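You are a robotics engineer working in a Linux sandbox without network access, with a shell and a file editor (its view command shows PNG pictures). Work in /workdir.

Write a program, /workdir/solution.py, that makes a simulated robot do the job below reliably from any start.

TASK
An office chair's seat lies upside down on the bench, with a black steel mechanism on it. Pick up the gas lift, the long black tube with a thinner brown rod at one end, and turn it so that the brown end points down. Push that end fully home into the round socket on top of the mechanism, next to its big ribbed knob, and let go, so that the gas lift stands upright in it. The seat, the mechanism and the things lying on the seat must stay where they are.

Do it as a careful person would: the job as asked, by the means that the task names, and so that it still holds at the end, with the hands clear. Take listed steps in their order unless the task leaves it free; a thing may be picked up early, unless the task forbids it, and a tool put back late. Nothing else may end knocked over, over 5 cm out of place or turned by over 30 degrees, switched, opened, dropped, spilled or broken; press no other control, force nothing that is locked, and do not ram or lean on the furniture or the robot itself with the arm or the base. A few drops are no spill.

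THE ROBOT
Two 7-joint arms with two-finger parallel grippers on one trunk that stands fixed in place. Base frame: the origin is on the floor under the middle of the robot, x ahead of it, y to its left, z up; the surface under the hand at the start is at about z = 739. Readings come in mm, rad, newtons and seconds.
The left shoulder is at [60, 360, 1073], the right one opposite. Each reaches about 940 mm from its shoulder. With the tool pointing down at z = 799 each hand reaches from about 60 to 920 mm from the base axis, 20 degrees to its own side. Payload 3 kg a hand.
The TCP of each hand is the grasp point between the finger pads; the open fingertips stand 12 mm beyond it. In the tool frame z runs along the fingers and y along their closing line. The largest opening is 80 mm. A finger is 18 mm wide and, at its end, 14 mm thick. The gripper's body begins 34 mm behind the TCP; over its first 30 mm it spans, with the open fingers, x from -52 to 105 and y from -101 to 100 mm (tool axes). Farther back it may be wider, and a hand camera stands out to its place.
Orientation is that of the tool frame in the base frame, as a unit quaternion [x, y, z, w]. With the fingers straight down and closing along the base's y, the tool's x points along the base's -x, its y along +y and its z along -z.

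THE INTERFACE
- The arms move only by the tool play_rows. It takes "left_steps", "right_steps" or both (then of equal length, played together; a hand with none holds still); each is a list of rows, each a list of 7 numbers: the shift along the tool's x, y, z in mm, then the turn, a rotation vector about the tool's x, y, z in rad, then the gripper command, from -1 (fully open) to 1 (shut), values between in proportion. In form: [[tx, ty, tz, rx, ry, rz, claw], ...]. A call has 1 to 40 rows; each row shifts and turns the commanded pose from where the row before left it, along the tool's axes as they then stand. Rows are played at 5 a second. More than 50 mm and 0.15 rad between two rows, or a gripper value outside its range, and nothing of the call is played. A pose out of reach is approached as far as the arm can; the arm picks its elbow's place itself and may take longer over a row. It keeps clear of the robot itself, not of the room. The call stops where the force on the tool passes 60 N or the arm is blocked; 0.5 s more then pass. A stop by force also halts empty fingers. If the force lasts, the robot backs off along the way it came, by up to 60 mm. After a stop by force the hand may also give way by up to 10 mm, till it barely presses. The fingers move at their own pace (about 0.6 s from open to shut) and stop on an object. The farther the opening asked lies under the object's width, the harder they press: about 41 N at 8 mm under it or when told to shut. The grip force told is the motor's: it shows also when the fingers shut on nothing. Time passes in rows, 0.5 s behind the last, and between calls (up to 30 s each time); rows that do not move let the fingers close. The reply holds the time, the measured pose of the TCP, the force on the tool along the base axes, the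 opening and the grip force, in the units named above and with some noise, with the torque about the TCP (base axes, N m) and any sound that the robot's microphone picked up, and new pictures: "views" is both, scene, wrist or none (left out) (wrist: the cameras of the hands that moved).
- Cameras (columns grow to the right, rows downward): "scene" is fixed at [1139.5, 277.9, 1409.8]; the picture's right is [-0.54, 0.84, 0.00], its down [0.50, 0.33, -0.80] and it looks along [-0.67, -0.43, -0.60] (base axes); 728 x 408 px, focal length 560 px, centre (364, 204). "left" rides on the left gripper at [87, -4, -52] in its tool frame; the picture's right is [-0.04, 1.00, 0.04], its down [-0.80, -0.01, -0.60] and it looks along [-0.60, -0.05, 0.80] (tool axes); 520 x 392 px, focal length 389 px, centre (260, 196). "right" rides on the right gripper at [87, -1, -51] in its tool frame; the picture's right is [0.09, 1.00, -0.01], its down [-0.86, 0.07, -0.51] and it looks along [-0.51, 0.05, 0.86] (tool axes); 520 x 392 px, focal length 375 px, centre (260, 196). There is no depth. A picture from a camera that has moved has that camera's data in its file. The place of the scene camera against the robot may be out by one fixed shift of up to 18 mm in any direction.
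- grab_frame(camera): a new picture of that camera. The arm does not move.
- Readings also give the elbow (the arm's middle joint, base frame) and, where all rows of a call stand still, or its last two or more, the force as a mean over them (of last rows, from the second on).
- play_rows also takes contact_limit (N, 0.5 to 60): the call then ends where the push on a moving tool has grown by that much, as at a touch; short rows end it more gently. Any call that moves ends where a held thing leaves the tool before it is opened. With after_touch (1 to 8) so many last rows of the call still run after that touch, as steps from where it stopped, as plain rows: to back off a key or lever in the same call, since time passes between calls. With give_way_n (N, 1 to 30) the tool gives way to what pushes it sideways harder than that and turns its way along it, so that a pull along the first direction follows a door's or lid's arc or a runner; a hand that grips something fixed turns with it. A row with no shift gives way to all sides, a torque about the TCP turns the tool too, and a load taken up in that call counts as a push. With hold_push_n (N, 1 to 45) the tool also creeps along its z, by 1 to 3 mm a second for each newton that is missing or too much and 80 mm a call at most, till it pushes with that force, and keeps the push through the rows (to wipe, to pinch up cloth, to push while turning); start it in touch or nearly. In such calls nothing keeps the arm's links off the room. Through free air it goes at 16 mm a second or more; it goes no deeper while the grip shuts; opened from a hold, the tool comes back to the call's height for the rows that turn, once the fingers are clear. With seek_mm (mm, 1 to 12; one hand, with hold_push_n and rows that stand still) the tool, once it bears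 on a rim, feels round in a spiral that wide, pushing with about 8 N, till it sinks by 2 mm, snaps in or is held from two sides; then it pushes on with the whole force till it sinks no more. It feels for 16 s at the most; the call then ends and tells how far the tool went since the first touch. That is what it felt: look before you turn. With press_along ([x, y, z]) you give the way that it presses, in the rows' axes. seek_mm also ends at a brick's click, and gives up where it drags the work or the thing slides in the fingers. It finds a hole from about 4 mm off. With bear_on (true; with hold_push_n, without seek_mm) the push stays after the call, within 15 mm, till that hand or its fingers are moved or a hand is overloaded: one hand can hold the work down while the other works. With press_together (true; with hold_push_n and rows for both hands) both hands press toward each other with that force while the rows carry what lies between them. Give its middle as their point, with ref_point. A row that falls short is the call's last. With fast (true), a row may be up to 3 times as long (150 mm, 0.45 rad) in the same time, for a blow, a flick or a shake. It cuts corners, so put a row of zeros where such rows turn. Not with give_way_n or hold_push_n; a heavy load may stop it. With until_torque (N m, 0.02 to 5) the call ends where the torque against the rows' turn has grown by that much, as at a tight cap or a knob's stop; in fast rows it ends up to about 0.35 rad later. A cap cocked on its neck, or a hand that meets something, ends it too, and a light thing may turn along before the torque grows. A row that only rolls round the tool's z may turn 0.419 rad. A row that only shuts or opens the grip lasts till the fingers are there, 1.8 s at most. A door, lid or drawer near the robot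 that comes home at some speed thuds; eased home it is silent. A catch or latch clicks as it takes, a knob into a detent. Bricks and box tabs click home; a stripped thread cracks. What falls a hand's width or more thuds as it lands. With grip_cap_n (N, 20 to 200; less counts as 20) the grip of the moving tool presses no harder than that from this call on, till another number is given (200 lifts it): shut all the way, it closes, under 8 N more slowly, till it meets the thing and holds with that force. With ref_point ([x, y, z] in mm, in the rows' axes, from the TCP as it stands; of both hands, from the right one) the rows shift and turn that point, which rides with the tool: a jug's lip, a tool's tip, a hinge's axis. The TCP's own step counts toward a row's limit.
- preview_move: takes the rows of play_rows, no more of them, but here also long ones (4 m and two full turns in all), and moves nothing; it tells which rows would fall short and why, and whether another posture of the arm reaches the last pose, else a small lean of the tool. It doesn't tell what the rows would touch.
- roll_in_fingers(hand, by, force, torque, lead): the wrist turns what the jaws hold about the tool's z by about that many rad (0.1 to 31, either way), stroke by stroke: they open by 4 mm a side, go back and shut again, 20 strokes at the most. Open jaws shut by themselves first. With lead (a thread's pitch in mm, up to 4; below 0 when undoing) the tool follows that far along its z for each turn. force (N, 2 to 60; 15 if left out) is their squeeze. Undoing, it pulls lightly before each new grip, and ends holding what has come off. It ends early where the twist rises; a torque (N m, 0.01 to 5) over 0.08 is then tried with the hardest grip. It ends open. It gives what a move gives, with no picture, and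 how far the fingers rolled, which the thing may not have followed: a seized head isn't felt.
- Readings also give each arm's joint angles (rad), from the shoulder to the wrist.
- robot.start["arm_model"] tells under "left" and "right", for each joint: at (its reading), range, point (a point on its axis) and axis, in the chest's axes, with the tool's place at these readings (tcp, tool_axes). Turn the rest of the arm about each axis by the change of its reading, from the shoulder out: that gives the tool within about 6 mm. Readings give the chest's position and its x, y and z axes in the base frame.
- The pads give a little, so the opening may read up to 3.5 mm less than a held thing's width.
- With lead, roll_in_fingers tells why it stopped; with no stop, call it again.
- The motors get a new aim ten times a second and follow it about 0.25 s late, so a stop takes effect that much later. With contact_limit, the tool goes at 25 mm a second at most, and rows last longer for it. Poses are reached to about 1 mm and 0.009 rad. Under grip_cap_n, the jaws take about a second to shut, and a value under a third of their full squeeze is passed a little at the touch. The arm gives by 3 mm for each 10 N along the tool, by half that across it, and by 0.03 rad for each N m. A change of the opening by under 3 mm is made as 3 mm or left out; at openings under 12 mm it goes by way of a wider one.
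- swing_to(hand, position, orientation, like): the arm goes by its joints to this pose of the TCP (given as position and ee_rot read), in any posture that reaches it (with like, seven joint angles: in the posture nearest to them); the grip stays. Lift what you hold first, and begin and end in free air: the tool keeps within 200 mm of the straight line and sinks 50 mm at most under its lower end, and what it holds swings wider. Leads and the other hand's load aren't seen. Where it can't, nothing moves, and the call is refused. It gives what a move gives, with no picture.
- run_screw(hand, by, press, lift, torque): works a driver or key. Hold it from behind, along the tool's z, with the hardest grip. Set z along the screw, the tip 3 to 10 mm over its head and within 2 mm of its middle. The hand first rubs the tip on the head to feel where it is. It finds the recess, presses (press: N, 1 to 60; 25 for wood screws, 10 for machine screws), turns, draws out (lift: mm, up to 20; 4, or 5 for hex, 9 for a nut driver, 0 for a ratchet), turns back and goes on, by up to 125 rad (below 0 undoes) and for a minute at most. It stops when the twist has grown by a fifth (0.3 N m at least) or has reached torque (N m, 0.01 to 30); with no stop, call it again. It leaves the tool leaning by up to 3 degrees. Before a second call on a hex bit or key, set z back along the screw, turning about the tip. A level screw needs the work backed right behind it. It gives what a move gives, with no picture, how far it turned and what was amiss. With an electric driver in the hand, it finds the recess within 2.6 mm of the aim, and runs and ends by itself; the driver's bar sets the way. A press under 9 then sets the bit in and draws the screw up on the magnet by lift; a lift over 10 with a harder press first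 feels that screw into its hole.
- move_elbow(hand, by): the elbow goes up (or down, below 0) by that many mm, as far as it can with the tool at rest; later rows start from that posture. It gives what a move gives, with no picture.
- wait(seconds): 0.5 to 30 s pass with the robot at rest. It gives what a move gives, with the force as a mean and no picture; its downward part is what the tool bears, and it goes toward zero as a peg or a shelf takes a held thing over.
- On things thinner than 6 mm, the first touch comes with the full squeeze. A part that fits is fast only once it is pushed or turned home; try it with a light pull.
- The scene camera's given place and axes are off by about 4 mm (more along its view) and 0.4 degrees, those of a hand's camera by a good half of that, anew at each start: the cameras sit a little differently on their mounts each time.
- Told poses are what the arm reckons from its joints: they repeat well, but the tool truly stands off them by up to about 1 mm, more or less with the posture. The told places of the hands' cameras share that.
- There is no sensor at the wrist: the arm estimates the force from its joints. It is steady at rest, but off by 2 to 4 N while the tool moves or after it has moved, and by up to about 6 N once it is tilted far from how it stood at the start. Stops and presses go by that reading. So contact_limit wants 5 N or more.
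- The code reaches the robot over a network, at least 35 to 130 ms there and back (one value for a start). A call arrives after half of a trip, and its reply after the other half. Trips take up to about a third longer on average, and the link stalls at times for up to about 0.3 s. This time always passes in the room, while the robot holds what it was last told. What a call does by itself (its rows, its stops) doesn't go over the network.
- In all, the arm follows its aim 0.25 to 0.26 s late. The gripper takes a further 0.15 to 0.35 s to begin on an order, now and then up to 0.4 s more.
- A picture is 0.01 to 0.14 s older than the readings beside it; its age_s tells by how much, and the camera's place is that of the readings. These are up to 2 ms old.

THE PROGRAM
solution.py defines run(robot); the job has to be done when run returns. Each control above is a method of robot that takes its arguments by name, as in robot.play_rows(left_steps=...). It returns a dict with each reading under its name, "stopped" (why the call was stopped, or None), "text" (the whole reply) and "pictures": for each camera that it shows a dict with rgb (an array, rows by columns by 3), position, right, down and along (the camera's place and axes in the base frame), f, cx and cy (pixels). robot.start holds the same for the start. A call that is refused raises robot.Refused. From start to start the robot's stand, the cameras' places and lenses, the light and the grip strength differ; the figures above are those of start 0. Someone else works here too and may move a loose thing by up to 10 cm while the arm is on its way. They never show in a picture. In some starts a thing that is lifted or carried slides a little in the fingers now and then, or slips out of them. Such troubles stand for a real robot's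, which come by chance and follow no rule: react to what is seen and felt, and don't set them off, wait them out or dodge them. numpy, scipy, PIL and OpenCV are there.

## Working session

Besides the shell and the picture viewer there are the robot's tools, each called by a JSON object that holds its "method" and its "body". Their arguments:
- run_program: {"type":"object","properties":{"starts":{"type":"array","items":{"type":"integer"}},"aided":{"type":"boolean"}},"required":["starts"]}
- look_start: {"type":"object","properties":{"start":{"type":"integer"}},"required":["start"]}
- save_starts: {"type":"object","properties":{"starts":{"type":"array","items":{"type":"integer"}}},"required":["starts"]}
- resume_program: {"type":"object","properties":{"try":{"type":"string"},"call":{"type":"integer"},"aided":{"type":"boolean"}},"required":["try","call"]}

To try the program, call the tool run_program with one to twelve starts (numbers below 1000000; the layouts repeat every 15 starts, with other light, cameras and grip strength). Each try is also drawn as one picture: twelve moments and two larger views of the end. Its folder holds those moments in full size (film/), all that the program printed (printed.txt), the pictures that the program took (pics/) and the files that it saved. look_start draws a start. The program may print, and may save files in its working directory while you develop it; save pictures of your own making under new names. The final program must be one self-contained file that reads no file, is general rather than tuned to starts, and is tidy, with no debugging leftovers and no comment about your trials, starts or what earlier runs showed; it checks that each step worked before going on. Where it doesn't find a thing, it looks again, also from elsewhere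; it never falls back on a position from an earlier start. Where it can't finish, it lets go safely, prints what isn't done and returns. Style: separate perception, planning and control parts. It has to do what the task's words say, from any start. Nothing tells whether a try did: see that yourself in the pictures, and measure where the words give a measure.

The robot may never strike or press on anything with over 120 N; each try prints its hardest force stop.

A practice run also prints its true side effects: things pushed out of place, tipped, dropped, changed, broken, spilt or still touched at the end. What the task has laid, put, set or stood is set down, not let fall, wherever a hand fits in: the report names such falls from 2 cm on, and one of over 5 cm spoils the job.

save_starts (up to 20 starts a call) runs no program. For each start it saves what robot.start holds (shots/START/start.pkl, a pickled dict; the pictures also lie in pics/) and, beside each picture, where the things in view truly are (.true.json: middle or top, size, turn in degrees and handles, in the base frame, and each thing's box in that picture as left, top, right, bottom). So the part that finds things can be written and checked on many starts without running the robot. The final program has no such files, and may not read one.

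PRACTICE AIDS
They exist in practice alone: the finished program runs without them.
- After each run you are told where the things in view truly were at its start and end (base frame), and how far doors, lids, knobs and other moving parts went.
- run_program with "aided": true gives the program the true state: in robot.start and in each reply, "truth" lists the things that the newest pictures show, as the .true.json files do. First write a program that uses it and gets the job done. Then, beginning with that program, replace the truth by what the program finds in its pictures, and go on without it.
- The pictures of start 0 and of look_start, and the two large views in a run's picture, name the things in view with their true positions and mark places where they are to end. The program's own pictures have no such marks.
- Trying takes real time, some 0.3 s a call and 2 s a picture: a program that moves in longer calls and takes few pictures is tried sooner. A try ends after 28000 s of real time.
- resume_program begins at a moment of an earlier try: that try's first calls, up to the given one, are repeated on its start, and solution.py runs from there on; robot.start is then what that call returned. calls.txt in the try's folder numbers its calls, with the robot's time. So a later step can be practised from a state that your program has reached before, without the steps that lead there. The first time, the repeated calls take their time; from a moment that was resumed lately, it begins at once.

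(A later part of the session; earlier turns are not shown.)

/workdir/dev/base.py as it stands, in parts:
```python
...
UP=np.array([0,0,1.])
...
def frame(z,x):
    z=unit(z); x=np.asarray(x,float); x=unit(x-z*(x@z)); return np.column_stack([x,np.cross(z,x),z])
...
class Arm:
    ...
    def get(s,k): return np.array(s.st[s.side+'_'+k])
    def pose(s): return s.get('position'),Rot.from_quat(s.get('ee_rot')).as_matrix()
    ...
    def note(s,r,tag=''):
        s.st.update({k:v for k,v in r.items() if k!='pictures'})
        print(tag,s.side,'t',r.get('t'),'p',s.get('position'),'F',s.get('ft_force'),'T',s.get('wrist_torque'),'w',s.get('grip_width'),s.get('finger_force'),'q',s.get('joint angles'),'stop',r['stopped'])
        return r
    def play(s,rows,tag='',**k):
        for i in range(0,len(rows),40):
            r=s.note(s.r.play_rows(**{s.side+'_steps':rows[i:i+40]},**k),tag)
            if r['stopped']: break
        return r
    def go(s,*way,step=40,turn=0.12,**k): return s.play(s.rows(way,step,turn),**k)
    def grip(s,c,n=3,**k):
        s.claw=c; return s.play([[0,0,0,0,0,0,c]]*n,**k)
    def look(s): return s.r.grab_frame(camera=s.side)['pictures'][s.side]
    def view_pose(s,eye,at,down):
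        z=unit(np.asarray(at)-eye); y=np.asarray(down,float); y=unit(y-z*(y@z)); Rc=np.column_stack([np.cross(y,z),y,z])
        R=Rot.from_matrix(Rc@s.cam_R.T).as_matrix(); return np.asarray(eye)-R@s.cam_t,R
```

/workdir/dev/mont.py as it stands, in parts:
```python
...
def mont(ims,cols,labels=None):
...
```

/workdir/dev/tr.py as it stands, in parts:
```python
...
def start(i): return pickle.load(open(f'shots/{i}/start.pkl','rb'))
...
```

View /workdir/dev/o1.png

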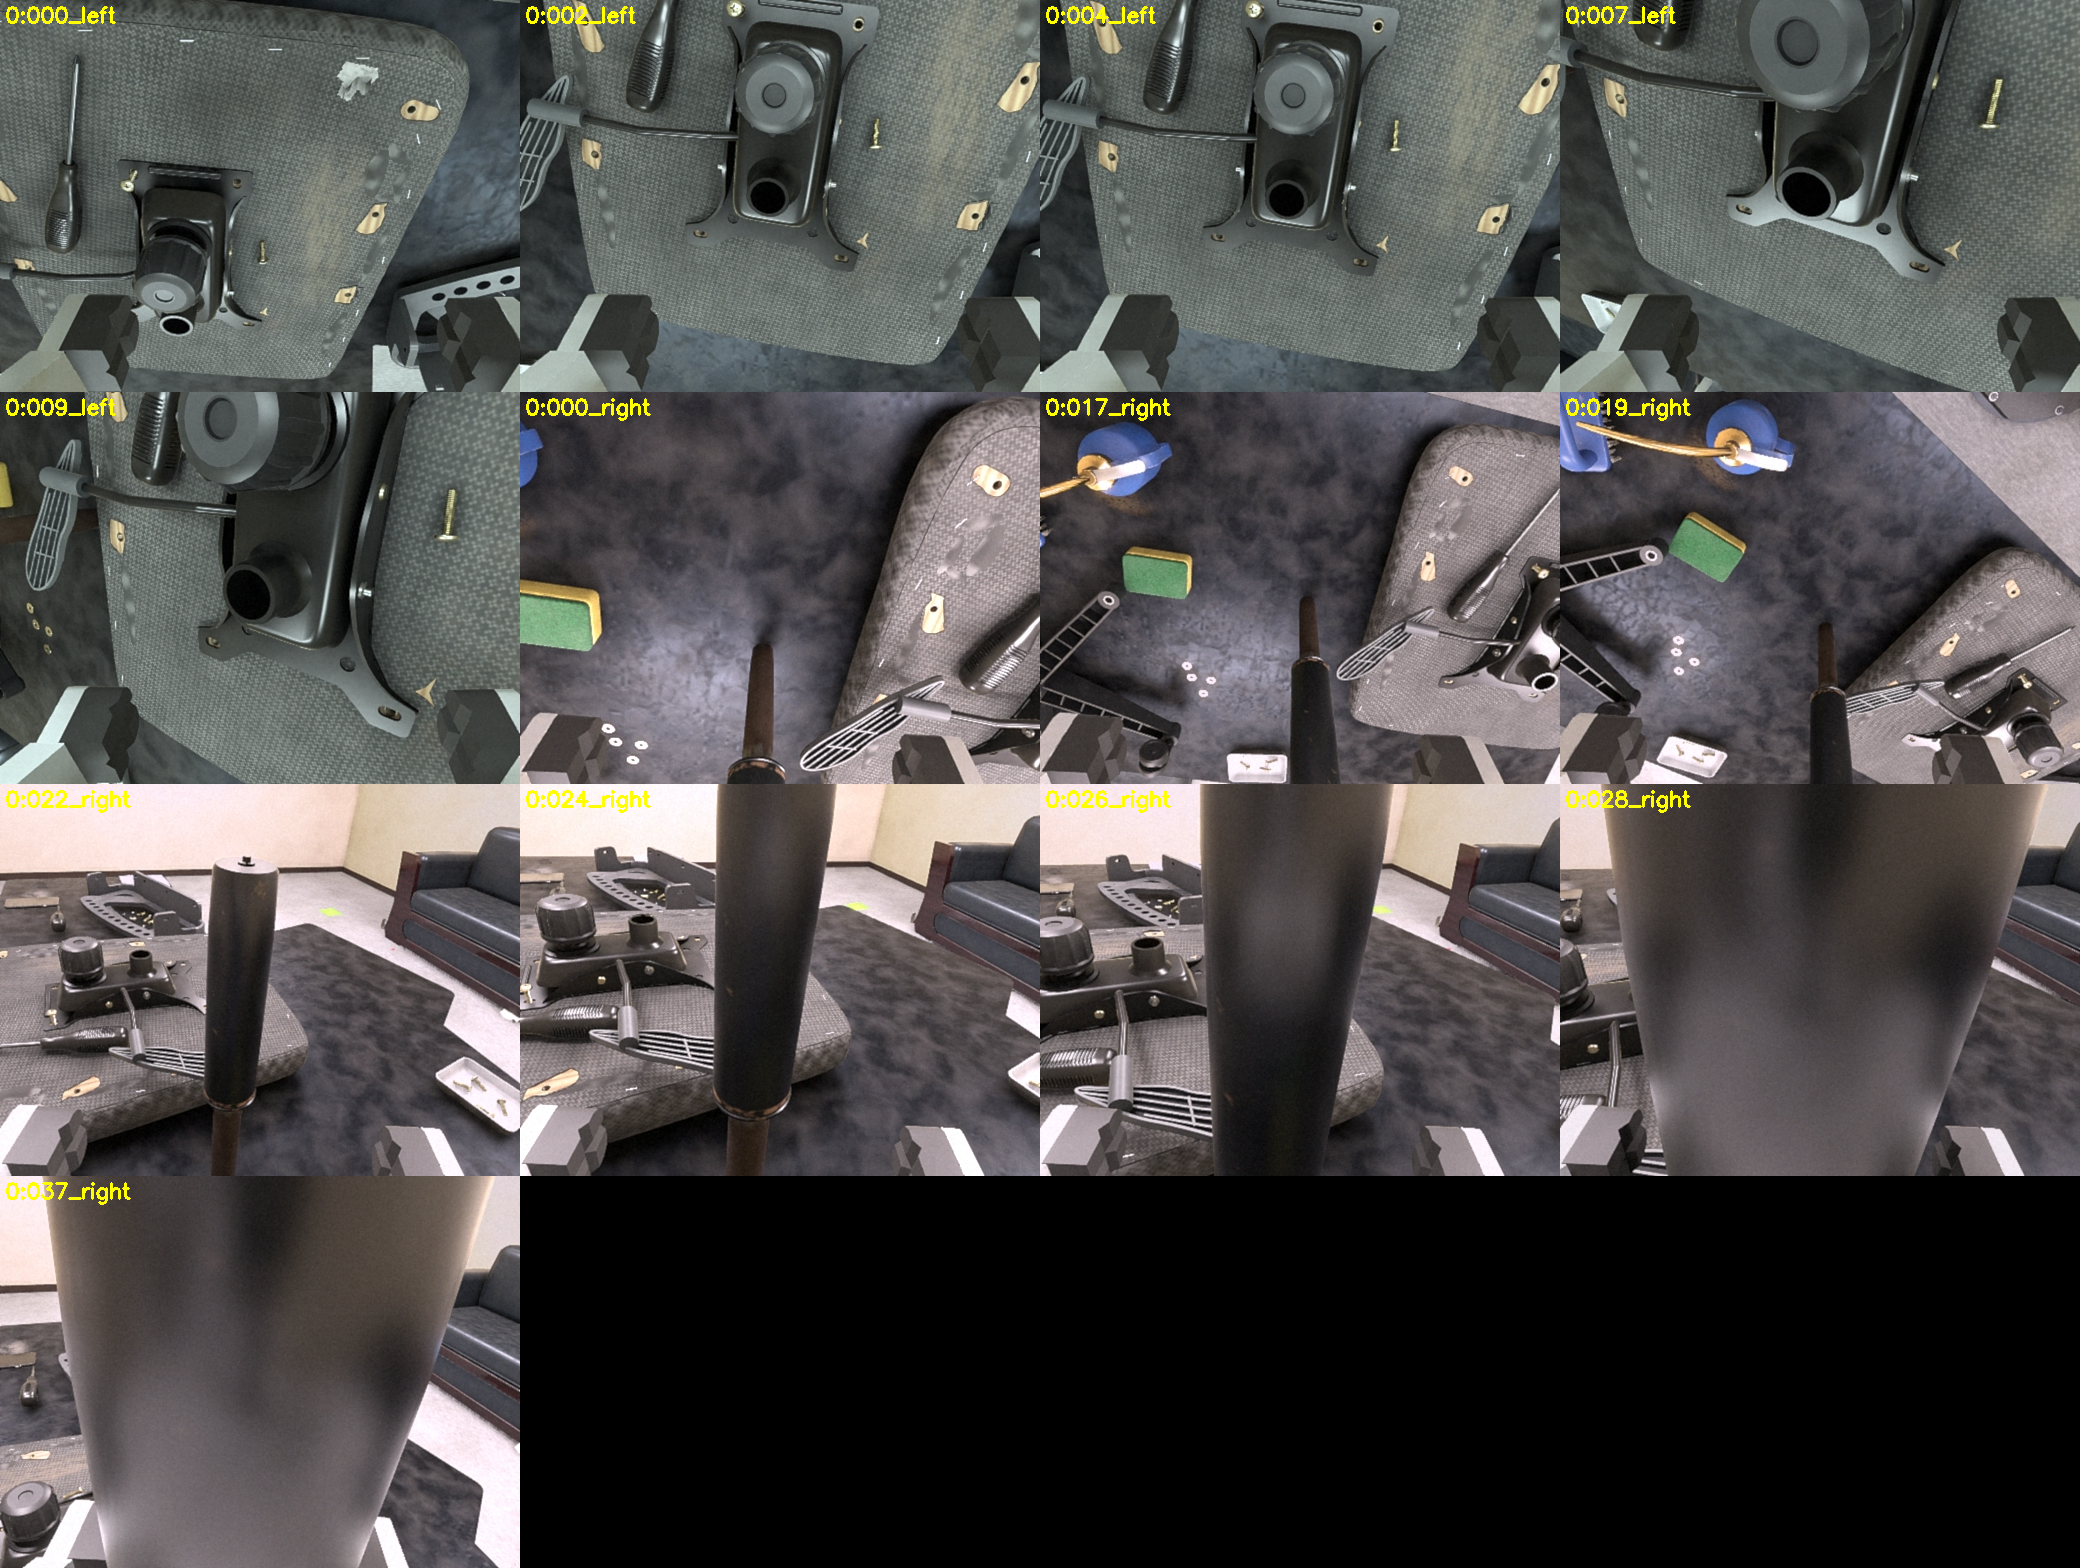

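View /workdir/dev/o.png

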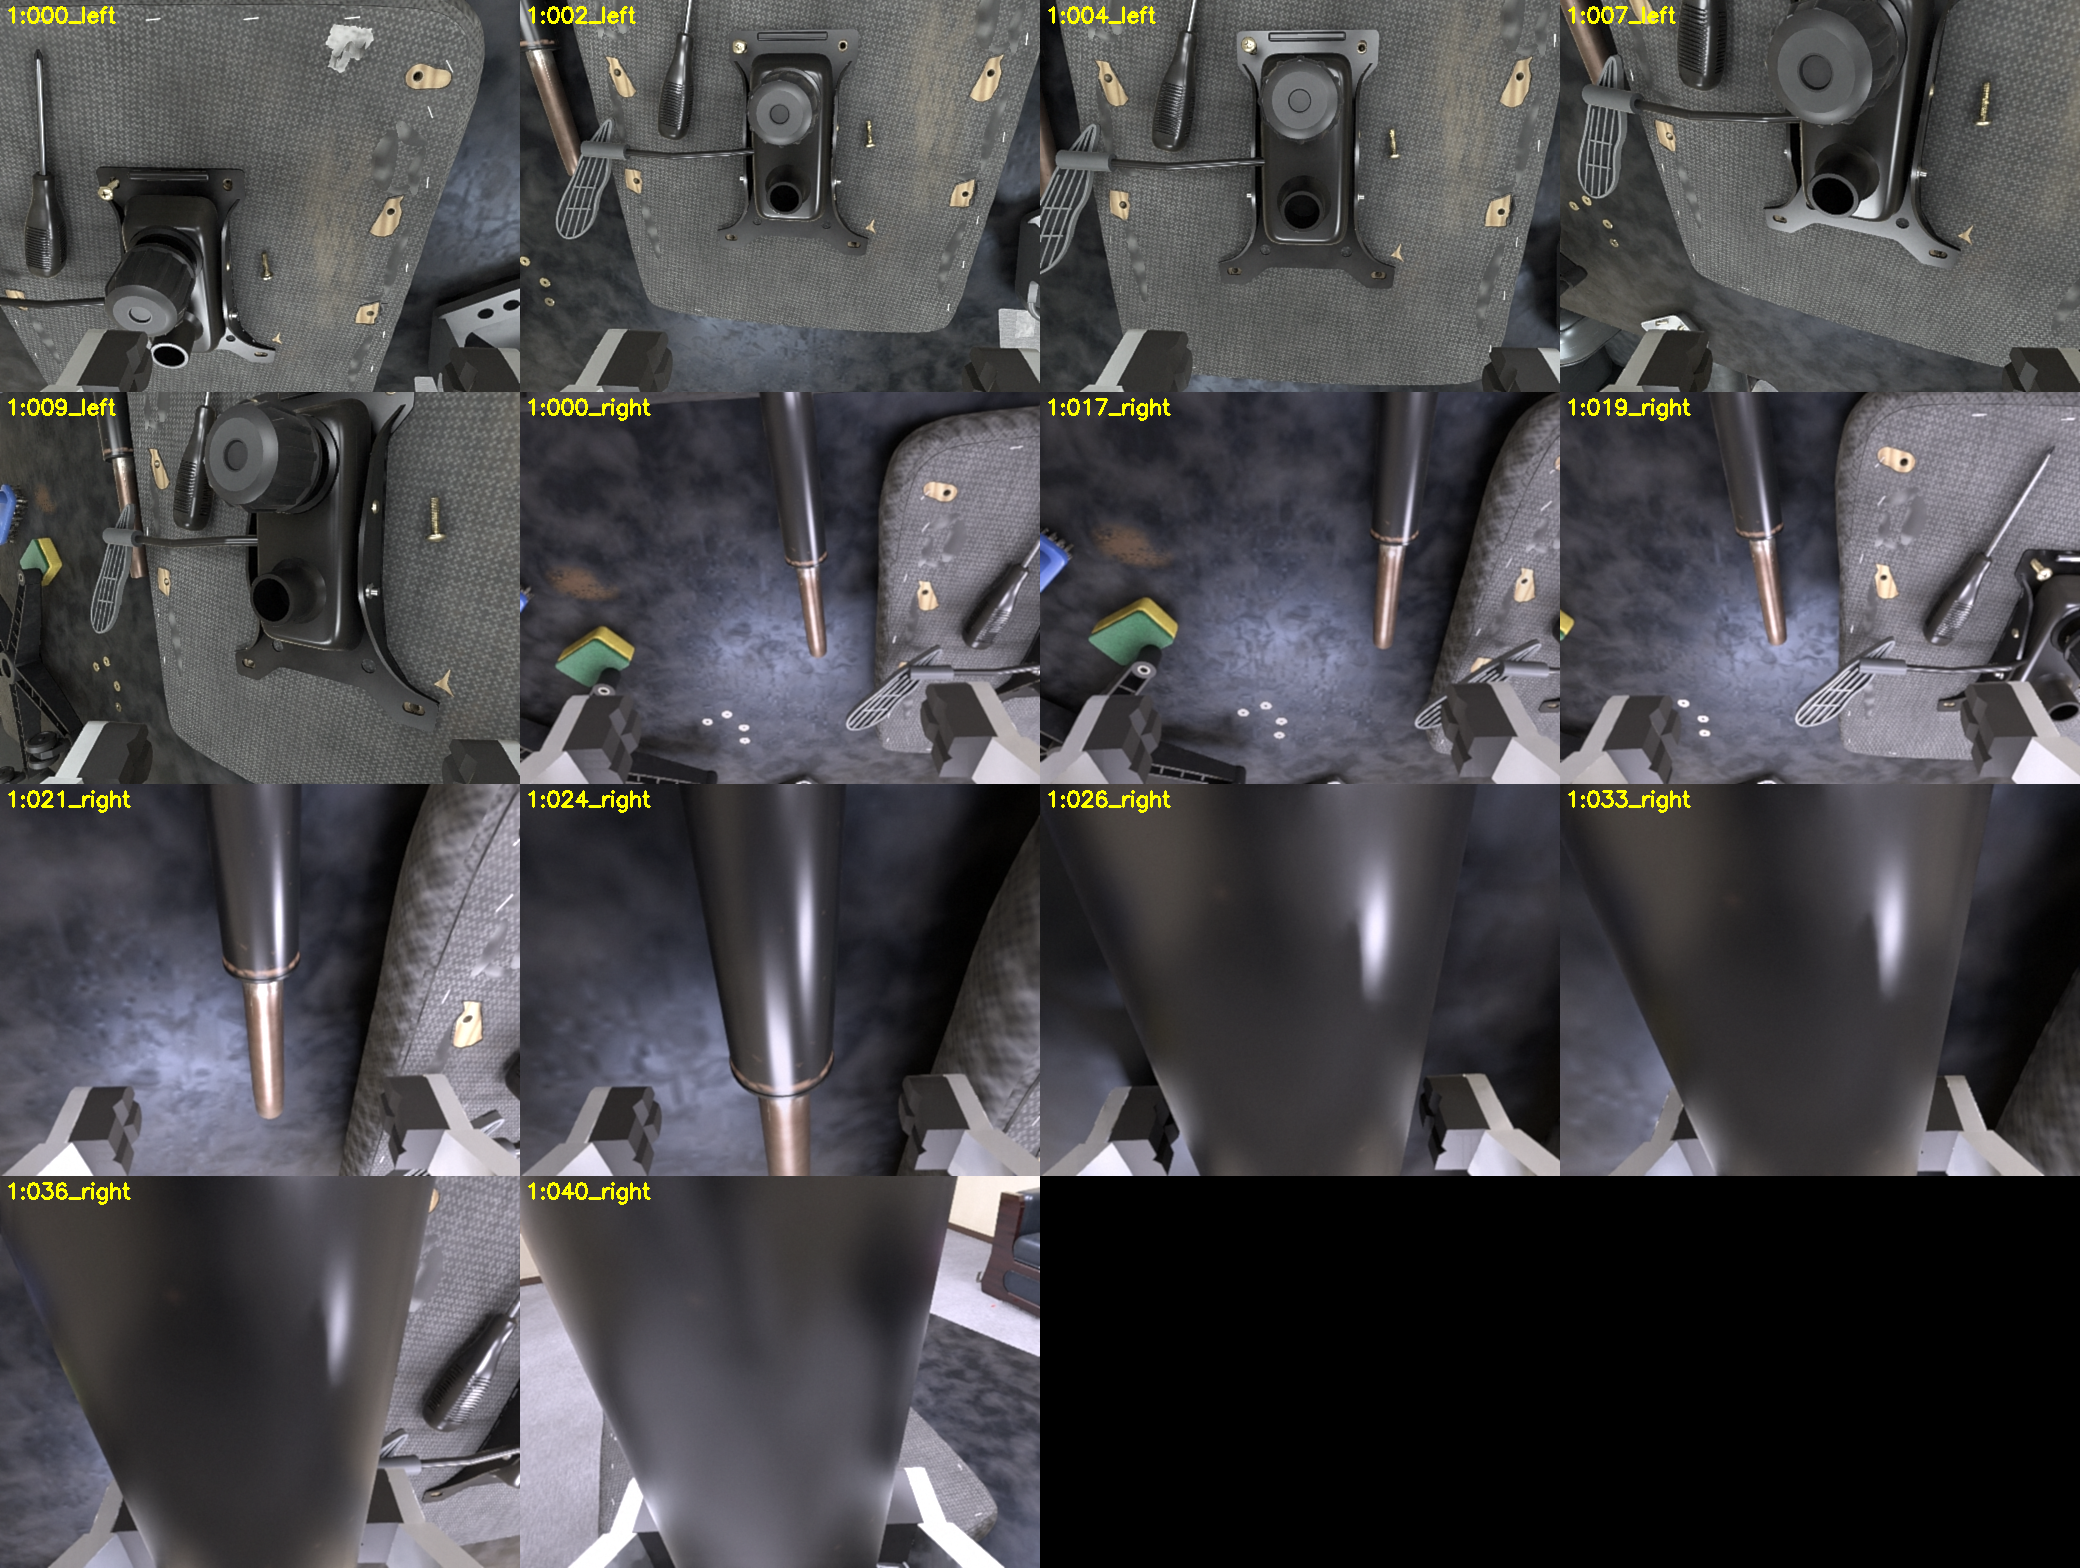

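View /workdir/runs/005_start1/film.png

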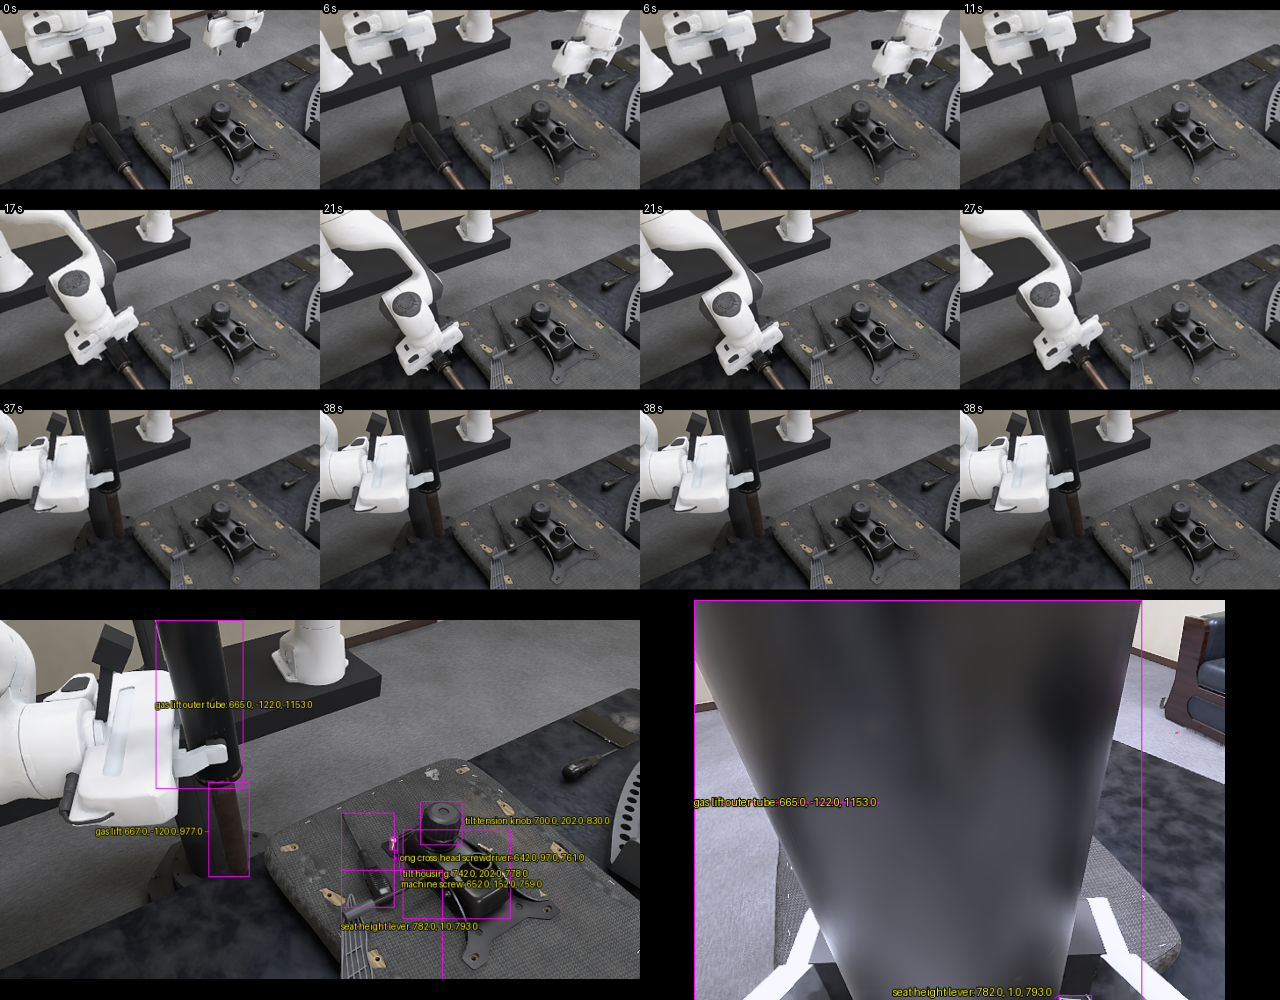

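```bash
cd /workdir; cat > dev/ld.py <<'E'
import json,numpy as np,glob
from PIL import Image
def load(f):
    d=json.load(open(f[:-4]+'.json')); d={k:(np.array(v) if isinstance(v,list) else v) for k,v in d.items()}
    d['rgb']=np.array(Image.open(f).convert('RGB')); return d
def proj(p,P):
    d=np.asarray(P,float)-p['position']; z=d@p['along']
    return np.stack([p['cx']+p['f']*(d@p['right'])/z,p['cy']+p['f']*(d@p['down'])/z],-1)-0.5
E
cat > dev/sock.py <<'E'
import sys; sys.path.insert(0,'dev')
from ld import *; from mont import mont; import cv2
from scipy.optimize import minimize
from scipy.ndimage import map_coordinates
np.set_printoptions(precision=2,suppress=True,linewidth=200)
ims=[]
for run,knob,k in(('005_start0',[693,76,908],1.062),('005_start1',[700,202,830],0.966)):
    ps=[load(f) for f in sorted(glob.glob(f'runs/{run}/pics/00[2479]_left.png'))]
    G=[cv2.GaussianBlur(np.log(p['rgb'].mean(2)+10),(0,0),0.7) for p in ps]
    th=np.linspace(0,6.283,48,endpoint=False); C=np.c_[np.cos(th),np.sin(th),0*th]
    def sc(x):
        t=0
        for p,g in zip(ps,G):
            a=proj(p,x[:3]+C*(x[3]+1)); b=proj(p,x[:3]+C*(x[3]-1))
            t+=np.mean(map_coordinates(g,a.T[::-1],order=1)-map_coordinates(g,b.T[::-1],order=1))
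        return -t
    best=min((minimize(sc,np.r_[np.array(knob)+[dx,dy,dz],14*k],method='Powell') for dx in(80,90) for dy in(-10,0) for dz in(0,10)),key=lambda r:r.fun)
    x=best.x; print(x,best.fun,(x[:3]-knob)/k,x[3]/k)
    allp=ps+[load(f) for f in sorted(glob.glob(f'runs/005_start0/pics/02[46]_right.png'))]*(k>1)+[load(f'runs/{run}/pics/000_{c}.png') for c in('left','scene')]*(k<1)
    for p in allp:
        u=proj(p,x[:3]); r=p['f']*50/np.linalg.norm(x[:3]-p['position']); z=200/r
        M=np.array([[z,0,200-z*u[0]],[0,z,200-z*u[1]]]); im=cv2.warpAffine(p['rgb'],M,(400,400),flags=cv2.INTER_CUBIC)
        im=(255*(im/255.)**0.55).astype(np.uint8)
        for v in proj(p,x[:3]+C[::3]*x[3]): cv2.circle(im,tuple(np.round(M@np.r_[v,1]).astype(int)),1,(255,0,0),-1)
        ims.append(im)
Image.fromarray(mont(ims,4)).save('dev/o.png')
E
python3 dev/sock.py
```

```text
[784.36  63.42 900.23  15.17] -5.986094018987757 [ 86.02 -11.84  -7.32] 14.28083209234095
[783.85 205.03 819.56  13.65] -5.32693553064302 [ 86.8    3.14 -10.81] 14.12530494556378
```

View /workdir/dev/o.png

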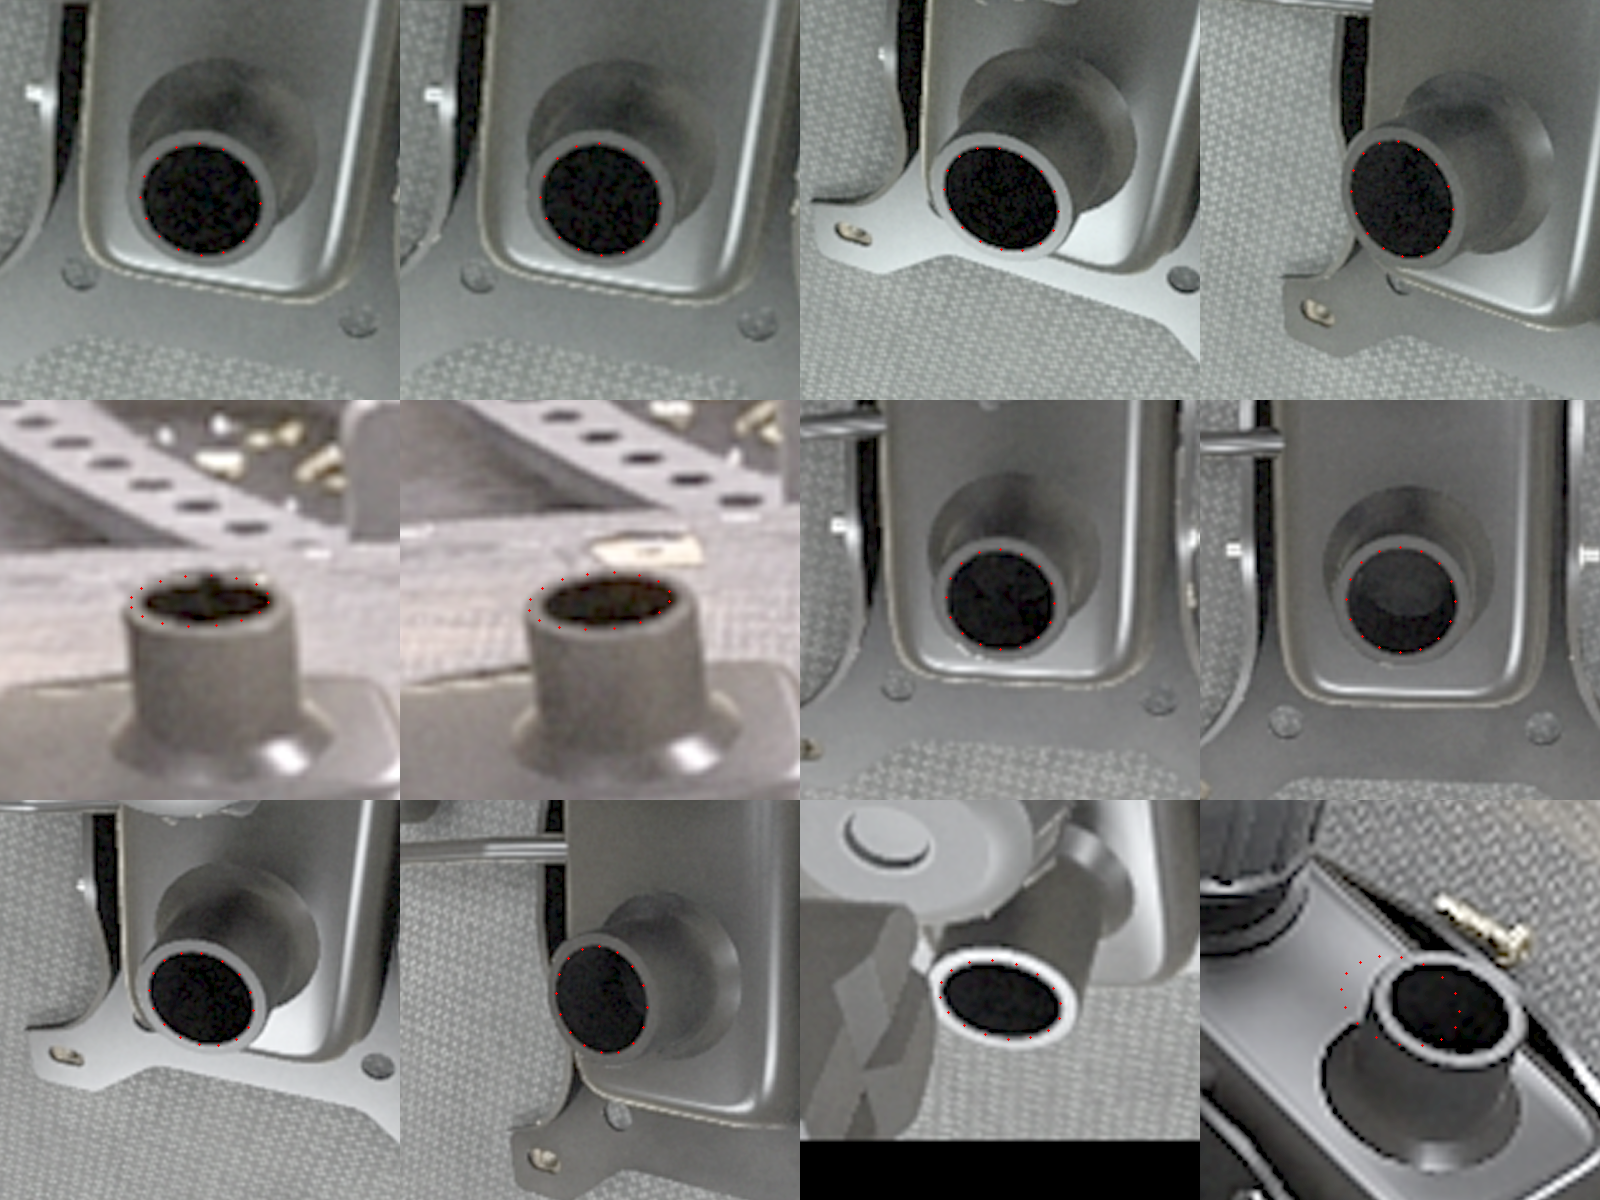

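```bash
cd /workdir; tail -3 runs/005_start0/calls.txt; tail -3 runs/005_start1/calls.txt; cat > dev/e2.py <<'E'
np.set_printoptions(precision=2,suppress=True,linewidth=250)
def hd(az,el=0):
    az,el=np.radians([az,el]); return np.array([np.cos(az)*np.cos(el),np.sin(az)*np.cos(el),-np.sin(el)])
def run(robot):
    st={k:v for k,v in robot.start.items() if k!='pictures'}
    L=Arm(robot,'left',st); R=Arm(robot,'right',st); R.claw=1.
    big=st['right_grip_width']>50
    sock,h,az=(np.array([783,66,899.]),287,65) if big else (np.array([783,202,821.]),210,65)
    G=frame(hd(az),UP); p,_=R.pose()
    R.go((sock+UP*(h+70),G),(sock+UP*(h+12),G),step=25,turn=0.08)
    for a,el,d in ((-30,48,260),(-50,35,250),(-90,35,250)):
        L.go(L.view_pose(sock-d*hd(a,el),sock+UP*0,UP)); L.look()
    R.note(robot.wait(seconds=0.5))
    for i in range(16):
        r=R.play([[-2,0,0,0,0,0,1]]*2+[[0,0,0,0,0,0,1]]*2,tag='%d'%i)
        print('   depth',sock[2]+h-R.pose()[0][2],[l for l in r['text'].split('\n') if 'left_' not in l and 'right_' not in l and 'chest' not in l])
        if R.get('ft_force')[2]>12: break
    L.look()
    for f in (20,30,40,45):
        r=R.play([[0,0,0,0,0,0,1]]*8,hold_push_n=f,press_along=[-1,0,0],tag='push%d'%f)
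        print('   depth',sock[2]+h-R.pose()[0][2],[l for l in r['text'].split('\n') if 'left_' not in l and 'right_' not in l and 'chest' not in l])
        r=robot.grab_frame(camera='left'); print([t for t in r['truth'] if 'gas' in t['name']])
    R.grip(-1.); p,G=R.pose(); R.go((p-G[:,2]*120,G),step=15)
    r=robot.grab_frame(camera='left'); print([t for t in r['truth'] if 'gas' in t['name']]); R.look()
E
cat dev/base.py dev/e2.py > solution.py
```

```text
31 32.9 s wait
32 32.9 s grab_frame
33 33.0 s grab_frame
34 38.1 s wait
35 38.2 s grab_frame
36 38.3 s grab_frame
```

{"method": "resume_program", "body": {"try": "runs/005_start0", "call": 33, "aided": true}}

```text
start 0: the program ran to its end; ended at 68 s after 29 calls; force stops 0; side effects: gas lift tipped; picture: runs/006_start0/film.png
truly, at the start (base frame, mm): tilt housing middle [739.0, 71.0, 852.0], turned to -0.0 degrees (shut 0.0, open 10.0); gas lift outer tube middle [777.0, -290.0, 1028.0], slid to -0.0 (shut 0.0, open 106.0); tilt tension knob middle [693.0, 76.0, 908.0], turned to 0.0 degrees (shut 0.0, open 720.0); seat height lever middle [755.0, -154.0, 867.0], turned to -0.0 degrees (shut 0.0, open 9.0); gas lift middle [777.0, -290.0, 835.0], turned -98.0 degrees; machine screw middle [634.0, 29.0, 830.0], turned -97.0 degrees; long cross-head screwdriver middle [616.0, -30.0, 832.0], turned -21.0 degrees; machine screw middle [744.0, 160.0, 824.0], turned 73.0 degrees; oil can middle [551.0, -596.0, 838.0], turned 106.0 degrees; chair tilt mechanism middle [760.0, 68.0, 840.0], turned -97.0 degrees; chair seat middle [754.0, 68.0, 785.0], turned -97.0 degrees; sponge middle [730.0, -544.0, 757.0]
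truly, at the end (base frame, mm): tilt housing middle [740.0, 71.0, 852.0], turned to -0.0 degrees (shut 0.0, open 10.0); tilt tension knob middle [693.0, 76.0, 908.0], turned to 0.0 degrees (shut 0.0, open 720.0); machine screw middle [744.0, 160.0, 824.0], turned 73.0 degrees; chair tilt mechanism middle [761.0, 68.0, 840.0], turned -97.0 degrees; chair seat middle [754.0, 68.0, 785.0], turned -97.0 degrees; gas lift middle [1023.0, 146.0, 839.0], turned 111.0 degrees; long cross-head screwdriver middle [615.0, -30.0, 832.0], turned -21.0 degrees; seat height lever middle [755.0, -154.0, 867.0], turned to -0.0 degrees (shut 0.0, open 9.0)
truly, parts that move: tilt housing turns from 0 (shut) to 10 (open) degrees: -0 at the start, -0 to -0 on the way, -0 at the end; gas lift outer tube slides from 0 (shut) to 106 (open) mm: -0 at the start, -0 to -0 on the way, -0 at the end; tilt tension knob turns from 0 (shut) to 720 (open) degrees: 0 at the start, 0 to 0 on the way, 0 at the end; seat height lever turns from 0 (shut) to 9 (open) degrees: -0 at the start, -0 to -0 on the way, -0 at the end
 q [0.4  0.56 0.06 1.38 1.97 0.76 1.  ] stop None
   depth -1.2000000000000455 ['t: 56.4', "right joints allow a turn about the tool's z of: [1.047, -4.712]"]
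[{'name': 'gas lift outer tube', 'centre': [780.0, 66.0, 1187.0], 'moves': 'slides', 'axis': [0.0, 0.0, -1.0], 'now': -0.0, 'shut_open': [0.0, 106.0]}, {'name': 'gas lift', 'centre': [780.0, 66.0, 995.0], 'size': [30.0, 29.0, 191.0], 'yaw': -93.0, 'tilt': 0, 'foot_top_z': [899.0, 1090.0]}]
push30 right t 58.7 p [ 779.7   66.4 1187.2] F [-1.5 -0.8 21.7] T [-0.19  0.78 -0.41] w 52.7 40.9 q [0.4  0.57 0.06 1.38 1.97 0.76 1.  ] stop None
   depth -1.2000000000000455 ['t: 58.7', "right joints allow a turn about the tool's z of: [1.047, -4.712]"]
[{'name': 'gas lift outer tube', 'centre': [780.0, 65.0, 1187.0], 'moves': 'slides', 'axis': [0.0, 0.0, -1.0], 'now': -0.0, 'shut_open': [0.0, 106.0]}, {'name': 'gas lift', 'centre': [780.0, 66.0, 995.0], 'size': [30.0, 29.0, 191.0], 'yaw': -93.0, 'tilt': 0, 'foot_top_z': [899.0, 1090.0]}]
push40 right t 60.9 p [ 778.8   66.7 1187. ] F [-1.1 -1.  31.2] T [-0.21  0.81 -0.36] w 52.7 40.9 q [0.4  0.56 0.07 1.38 1.98 0.76 0.99] stop None
   depth -1.0 ['t: 60.9', "right joints allow a turn about the tool's z of: [1.047, -4.712]"]
[{'name': 'gas lift outer tube', 'centre': [779.0, 65.0, 1187.0], 'moves': 'slides', 'axis': [0.01, 0.0, -1.0], 'now': -0.0, 'shut_open': [0.0, 106.0]}, {'name': 'gas lift', 'centre': [780.0, 66.0, 995.0], 'size': [30.0, 29.0, 191.0], 'yaw': -93.0, 'tilt': 0, 'foot_top_z': [899.0, 1090.0]}]
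push45 right t 63.1 p [ 779.1   67.2 1186.9] F [-0.7 -1.5 36.1] T [-0.18  0.81 -0.31] w 52.7 41.2 q [0.4  0.57 0.07 1.38 1.98 0.77 0.99] stop None
   depth -0.900000000000091 ['t: 63.1', "right joints allow a turn about the tool's z of: [1.047, -4.712]"]
[{'name': 'gas lift outer tube', 'centre': [779.0, 66.0, 1187.0], 'moves': 'slides', 'axis': [0.01, 0.0, -1.0], 'now': -0.0, 'shut_open': [0.0, 106.0]}, {'name': 'gas lift', 'centre': [780.0, 66.0, 995.0], 'size': [30.0, 29.0, 191.0], 'yaw': -93.0, 'tilt': 0, 'foot_top_z': [899.0, 1090.0]}]
 right t 65.9 p [ 780.5   67.2 1187.3] F [-2.3 -1.3  1.4] T [-0.02  0.26 -0.54] w 79.6 0.7 q [0.39 0.57 0.07 1.38 1.98 0.76 0.99] stop None
 right t 68.1 p [ 730.1  -42.3 1161. ] F [-1.5 -0.7  0.5] T [ 0.02  0.49 -0.4 ] w 79.6 0.0 q [0.25 0.31 0.05 1.81 2.   0.96 0.87] stop None
[{'name': 'gas lift', 'centre': [1013.0, 145.0, 842.0], 'size': [30.0, 29.0, 191.0], 'yaw': 109.0, 'tilt': 105, 'foot_top_z': [798.0, 886.0]}]
```

{"method": "resume_program", "body": {"try": "runs/005_start1", "call": 36, "aided": true}}

```text
start 1: the program ran to its end; ended at 75 s after 30 calls; force stops 0; side effects: none; picture: runs/007_start1/film.png
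truly, at the start (base frame, mm): tilt housing middle [742.0, 202.0, 778.0], turned to -0.0 degrees (shut 0.0, open 10.0); tilt tension knob middle [700.0, 202.0, 830.0], turned to 0.0 degrees (shut 0.0, open 720.0); machine screw middle [736.0, 283.0, 753.0], turned 80.0 degrees; machine screw middle [652.0, 152.0, 759.0], turned -90.0 degrees; chair tilt mechanism middle [761.0, 202.0, 768.0], turned -90.0 degrees; long cross-head screwdriver middle [642.0, 97.0, 761.0], turned -14.0 degrees; chair seat middle [756.0, 202.0, 718.0], turned -90.0 degrees; gas lift outer tube middle [553.0, -125.0, 700.0], slid to -0.0 (shut 0.0, open 97.0); seat height lever middle [782.0, 1.0, 793.0], turned to -0.0 degrees (shut 0.0, open 9.0); gas lift middle [727.0, -108.0, 700.0], turned -84.0 degrees
truly, at the end (base frame, mm): tilt housing middle [742.0, 202.0, 778.0], turned to -0.0 degrees (shut 0.0, open 10.0); gas lift outer tube middle [780.0, 185.0, 1053.0], slid to -0.0 (shut 0.0, open 97.0); gas lift middle [783.0, 198.0, 878.0], turned 164.0 degrees; tilt tension knob middle [700.0, 202.0, 830.0], turned to 0.0 degrees (shut 0.0, open 720.0); machine screw middle [736.0, 283.0, 753.0], turned 80.0 degrees; chair tilt mechanism middle [761.0, 202.0, 768.0], turned -90.0 degrees; seat height lever middle [782.0, 1.0, 793.0], turned to -0.0 degrees (shut 0.0, open 9.0); long cross-head screwdriver middle [642.0, 97.0, 761.0], turned -14.0 degrees; chair seat middle [756.0, 202.0, 718.0], turned -90.0 degrees; left-hand loop armrest middle [842.0, 677.0, 732.0], turned 112.0 degrees
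truly, parts that move: tilt housing turns from 0 (shut) to 10 (open) degrees: -0 at the start, -0 to -0 on the way, -0 at the end; tilt tension knob turns from 0 (shut) to 720 (open) degrees: 0 at the start, 0 to 0 on the way, 0 at the end; gas lift outer tube slides from 0 (shut) to 97 (open) mm: -0 at the start, -0 to -0 on the way, -0 at the end; seat height lever turns from 0 (shut) to 9 (open) degrees: -0 at the start, -0 to -0 on the way, -0 at the end
 [1.222, -4.538]"]
[{'name': 'gas lift outer tube', 'centre': [782.0, 200.0, 1084.0], 'moves': 'slides', 'axis': [0.01, 0.02, -1.0], 'now': -0.0, 'shut_open': [0.0, 97.0]}, {'name': 'gas lift', 'centre': [784.0, 203.0, 908.0], 'size': [27.0, 27.0, 174.0], 'yaw': 165.0, 'tilt': 1, 'foot_top_z': [821.0, 996.0]}]
push30 right t 65.0 p [ 782.7  202.1 1031. ] F [ 1.7 -1.5 20.6] T [0.24 0.6  0.19] w 47.5 36.1 q [0.43 1.09 0.39 0.88 1.92 0.53 0.79] stop None
   depth 0.0 ['t: 65.0', "right joints allow a turn about the tool's z of: [1.222, -4.538]"]
[{'name': 'gas lift outer tube', 'centre': [781.0, 200.0, 1084.0], 'moves': 'slides', 'axis': [0.01, 0.02, -1.0], 'now': -0.0, 'shut_open': [0.0, 97.0]}, {'name': 'gas lift', 'centre': [784.0, 203.0, 908.0], 'size': [27.0, 27.0, 174.0], 'yaw': 165.0, 'tilt': 1, 'foot_top_z': [821.0, 996.0]}]
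push40 right t 67.4 p [ 783.   202.2 1030.9] F [ 0.3 -2.8 31.5] T [0.07 0.72 0.24] w 47.5 35.5 q [0.43 1.1  0.39 0.88 1.91 0.53 0.79] stop None
   depth 0.09999999999990905 ['t: 67.4', "right joints allow a turn about the tool's z of: [1.222, -4.538]"]
[{'name': 'gas lift outer tube', 'centre': [781.0, 200.0, 1084.0], 'moves': 'slides', 'axis': [0.01, 0.02, -1.0], 'now': -0.0, 'shut_open': [0.0, 97.0]}, {'name': 'gas lift', 'centre': [784.0, 203.0, 908.0], 'size': [27.0, 27.0, 174.0], 'yaw': 165.0, 'tilt': 1, 'foot_top_z': [821.0, 996.0]}]
push45 right t 69.7 p [ 782.8  201.9 1030.9] F [ 0.2 -2.6 35.7] T [0.04 0.77 0.23] w 47.5 35.6 q [0.43 1.1  0.39 0.88 1.92 0.53 0.79] stop None
   depth 0.09999999999990905 ['t: 69.7', "right joints allow a turn about the tool's z of: [1.222, -4.538]"]
[{'name': 'gas lift outer tube', 'centre': [781.0, 199.0, 1084.0], 'moves': 'slides', 'axis': [0.01, 0.02, -1.0], 'now': 0.0, 'shut_open': [0.0, 97.0]}, {'name': 'gas lift', 'centre': [784.0, 203.0, 908.0], 'size': [27.0, 27.0, 174.0], 'yaw': 165.0, 'tilt': 1, 'foot_top_z': [821.0, 996.0]}]
 right t 72.3 p [ 784.2  201.3 1031. ] F [ 1.4 -0.2  0.3] T [0.26 0.28 0.12] w 80.2 0.0 q [0.42 1.1  0.39 0.88 1.91 0.53 0.8 ] stop None
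 right t 74.5 p [ 731.9   93.8 1003.7] F [0.3 1.1 0.2] T [ 0.17  0.32 -0.11] w 80.2 0.0 q [0.1  0.77 0.5  1.55 2.11 0.74 0.47] stop None
[{'name': 'gas lift outer tube', 'centre': [780.0, 185.0, 1053.0], 'moves': 'slides', 'axis': [0.02, 0.07, -1.0], 'now': -0.0, 'shut_open': [0.0, 97.0]}, {'name': 'gas lift', 'centre': [783.0, 198.0, 878.0], 'size': [27.0, 27.0, 174.0], 'yaw': 164.0, 'tilt': 4, 'foot_top_z': [790.0, 965.0]}]
```

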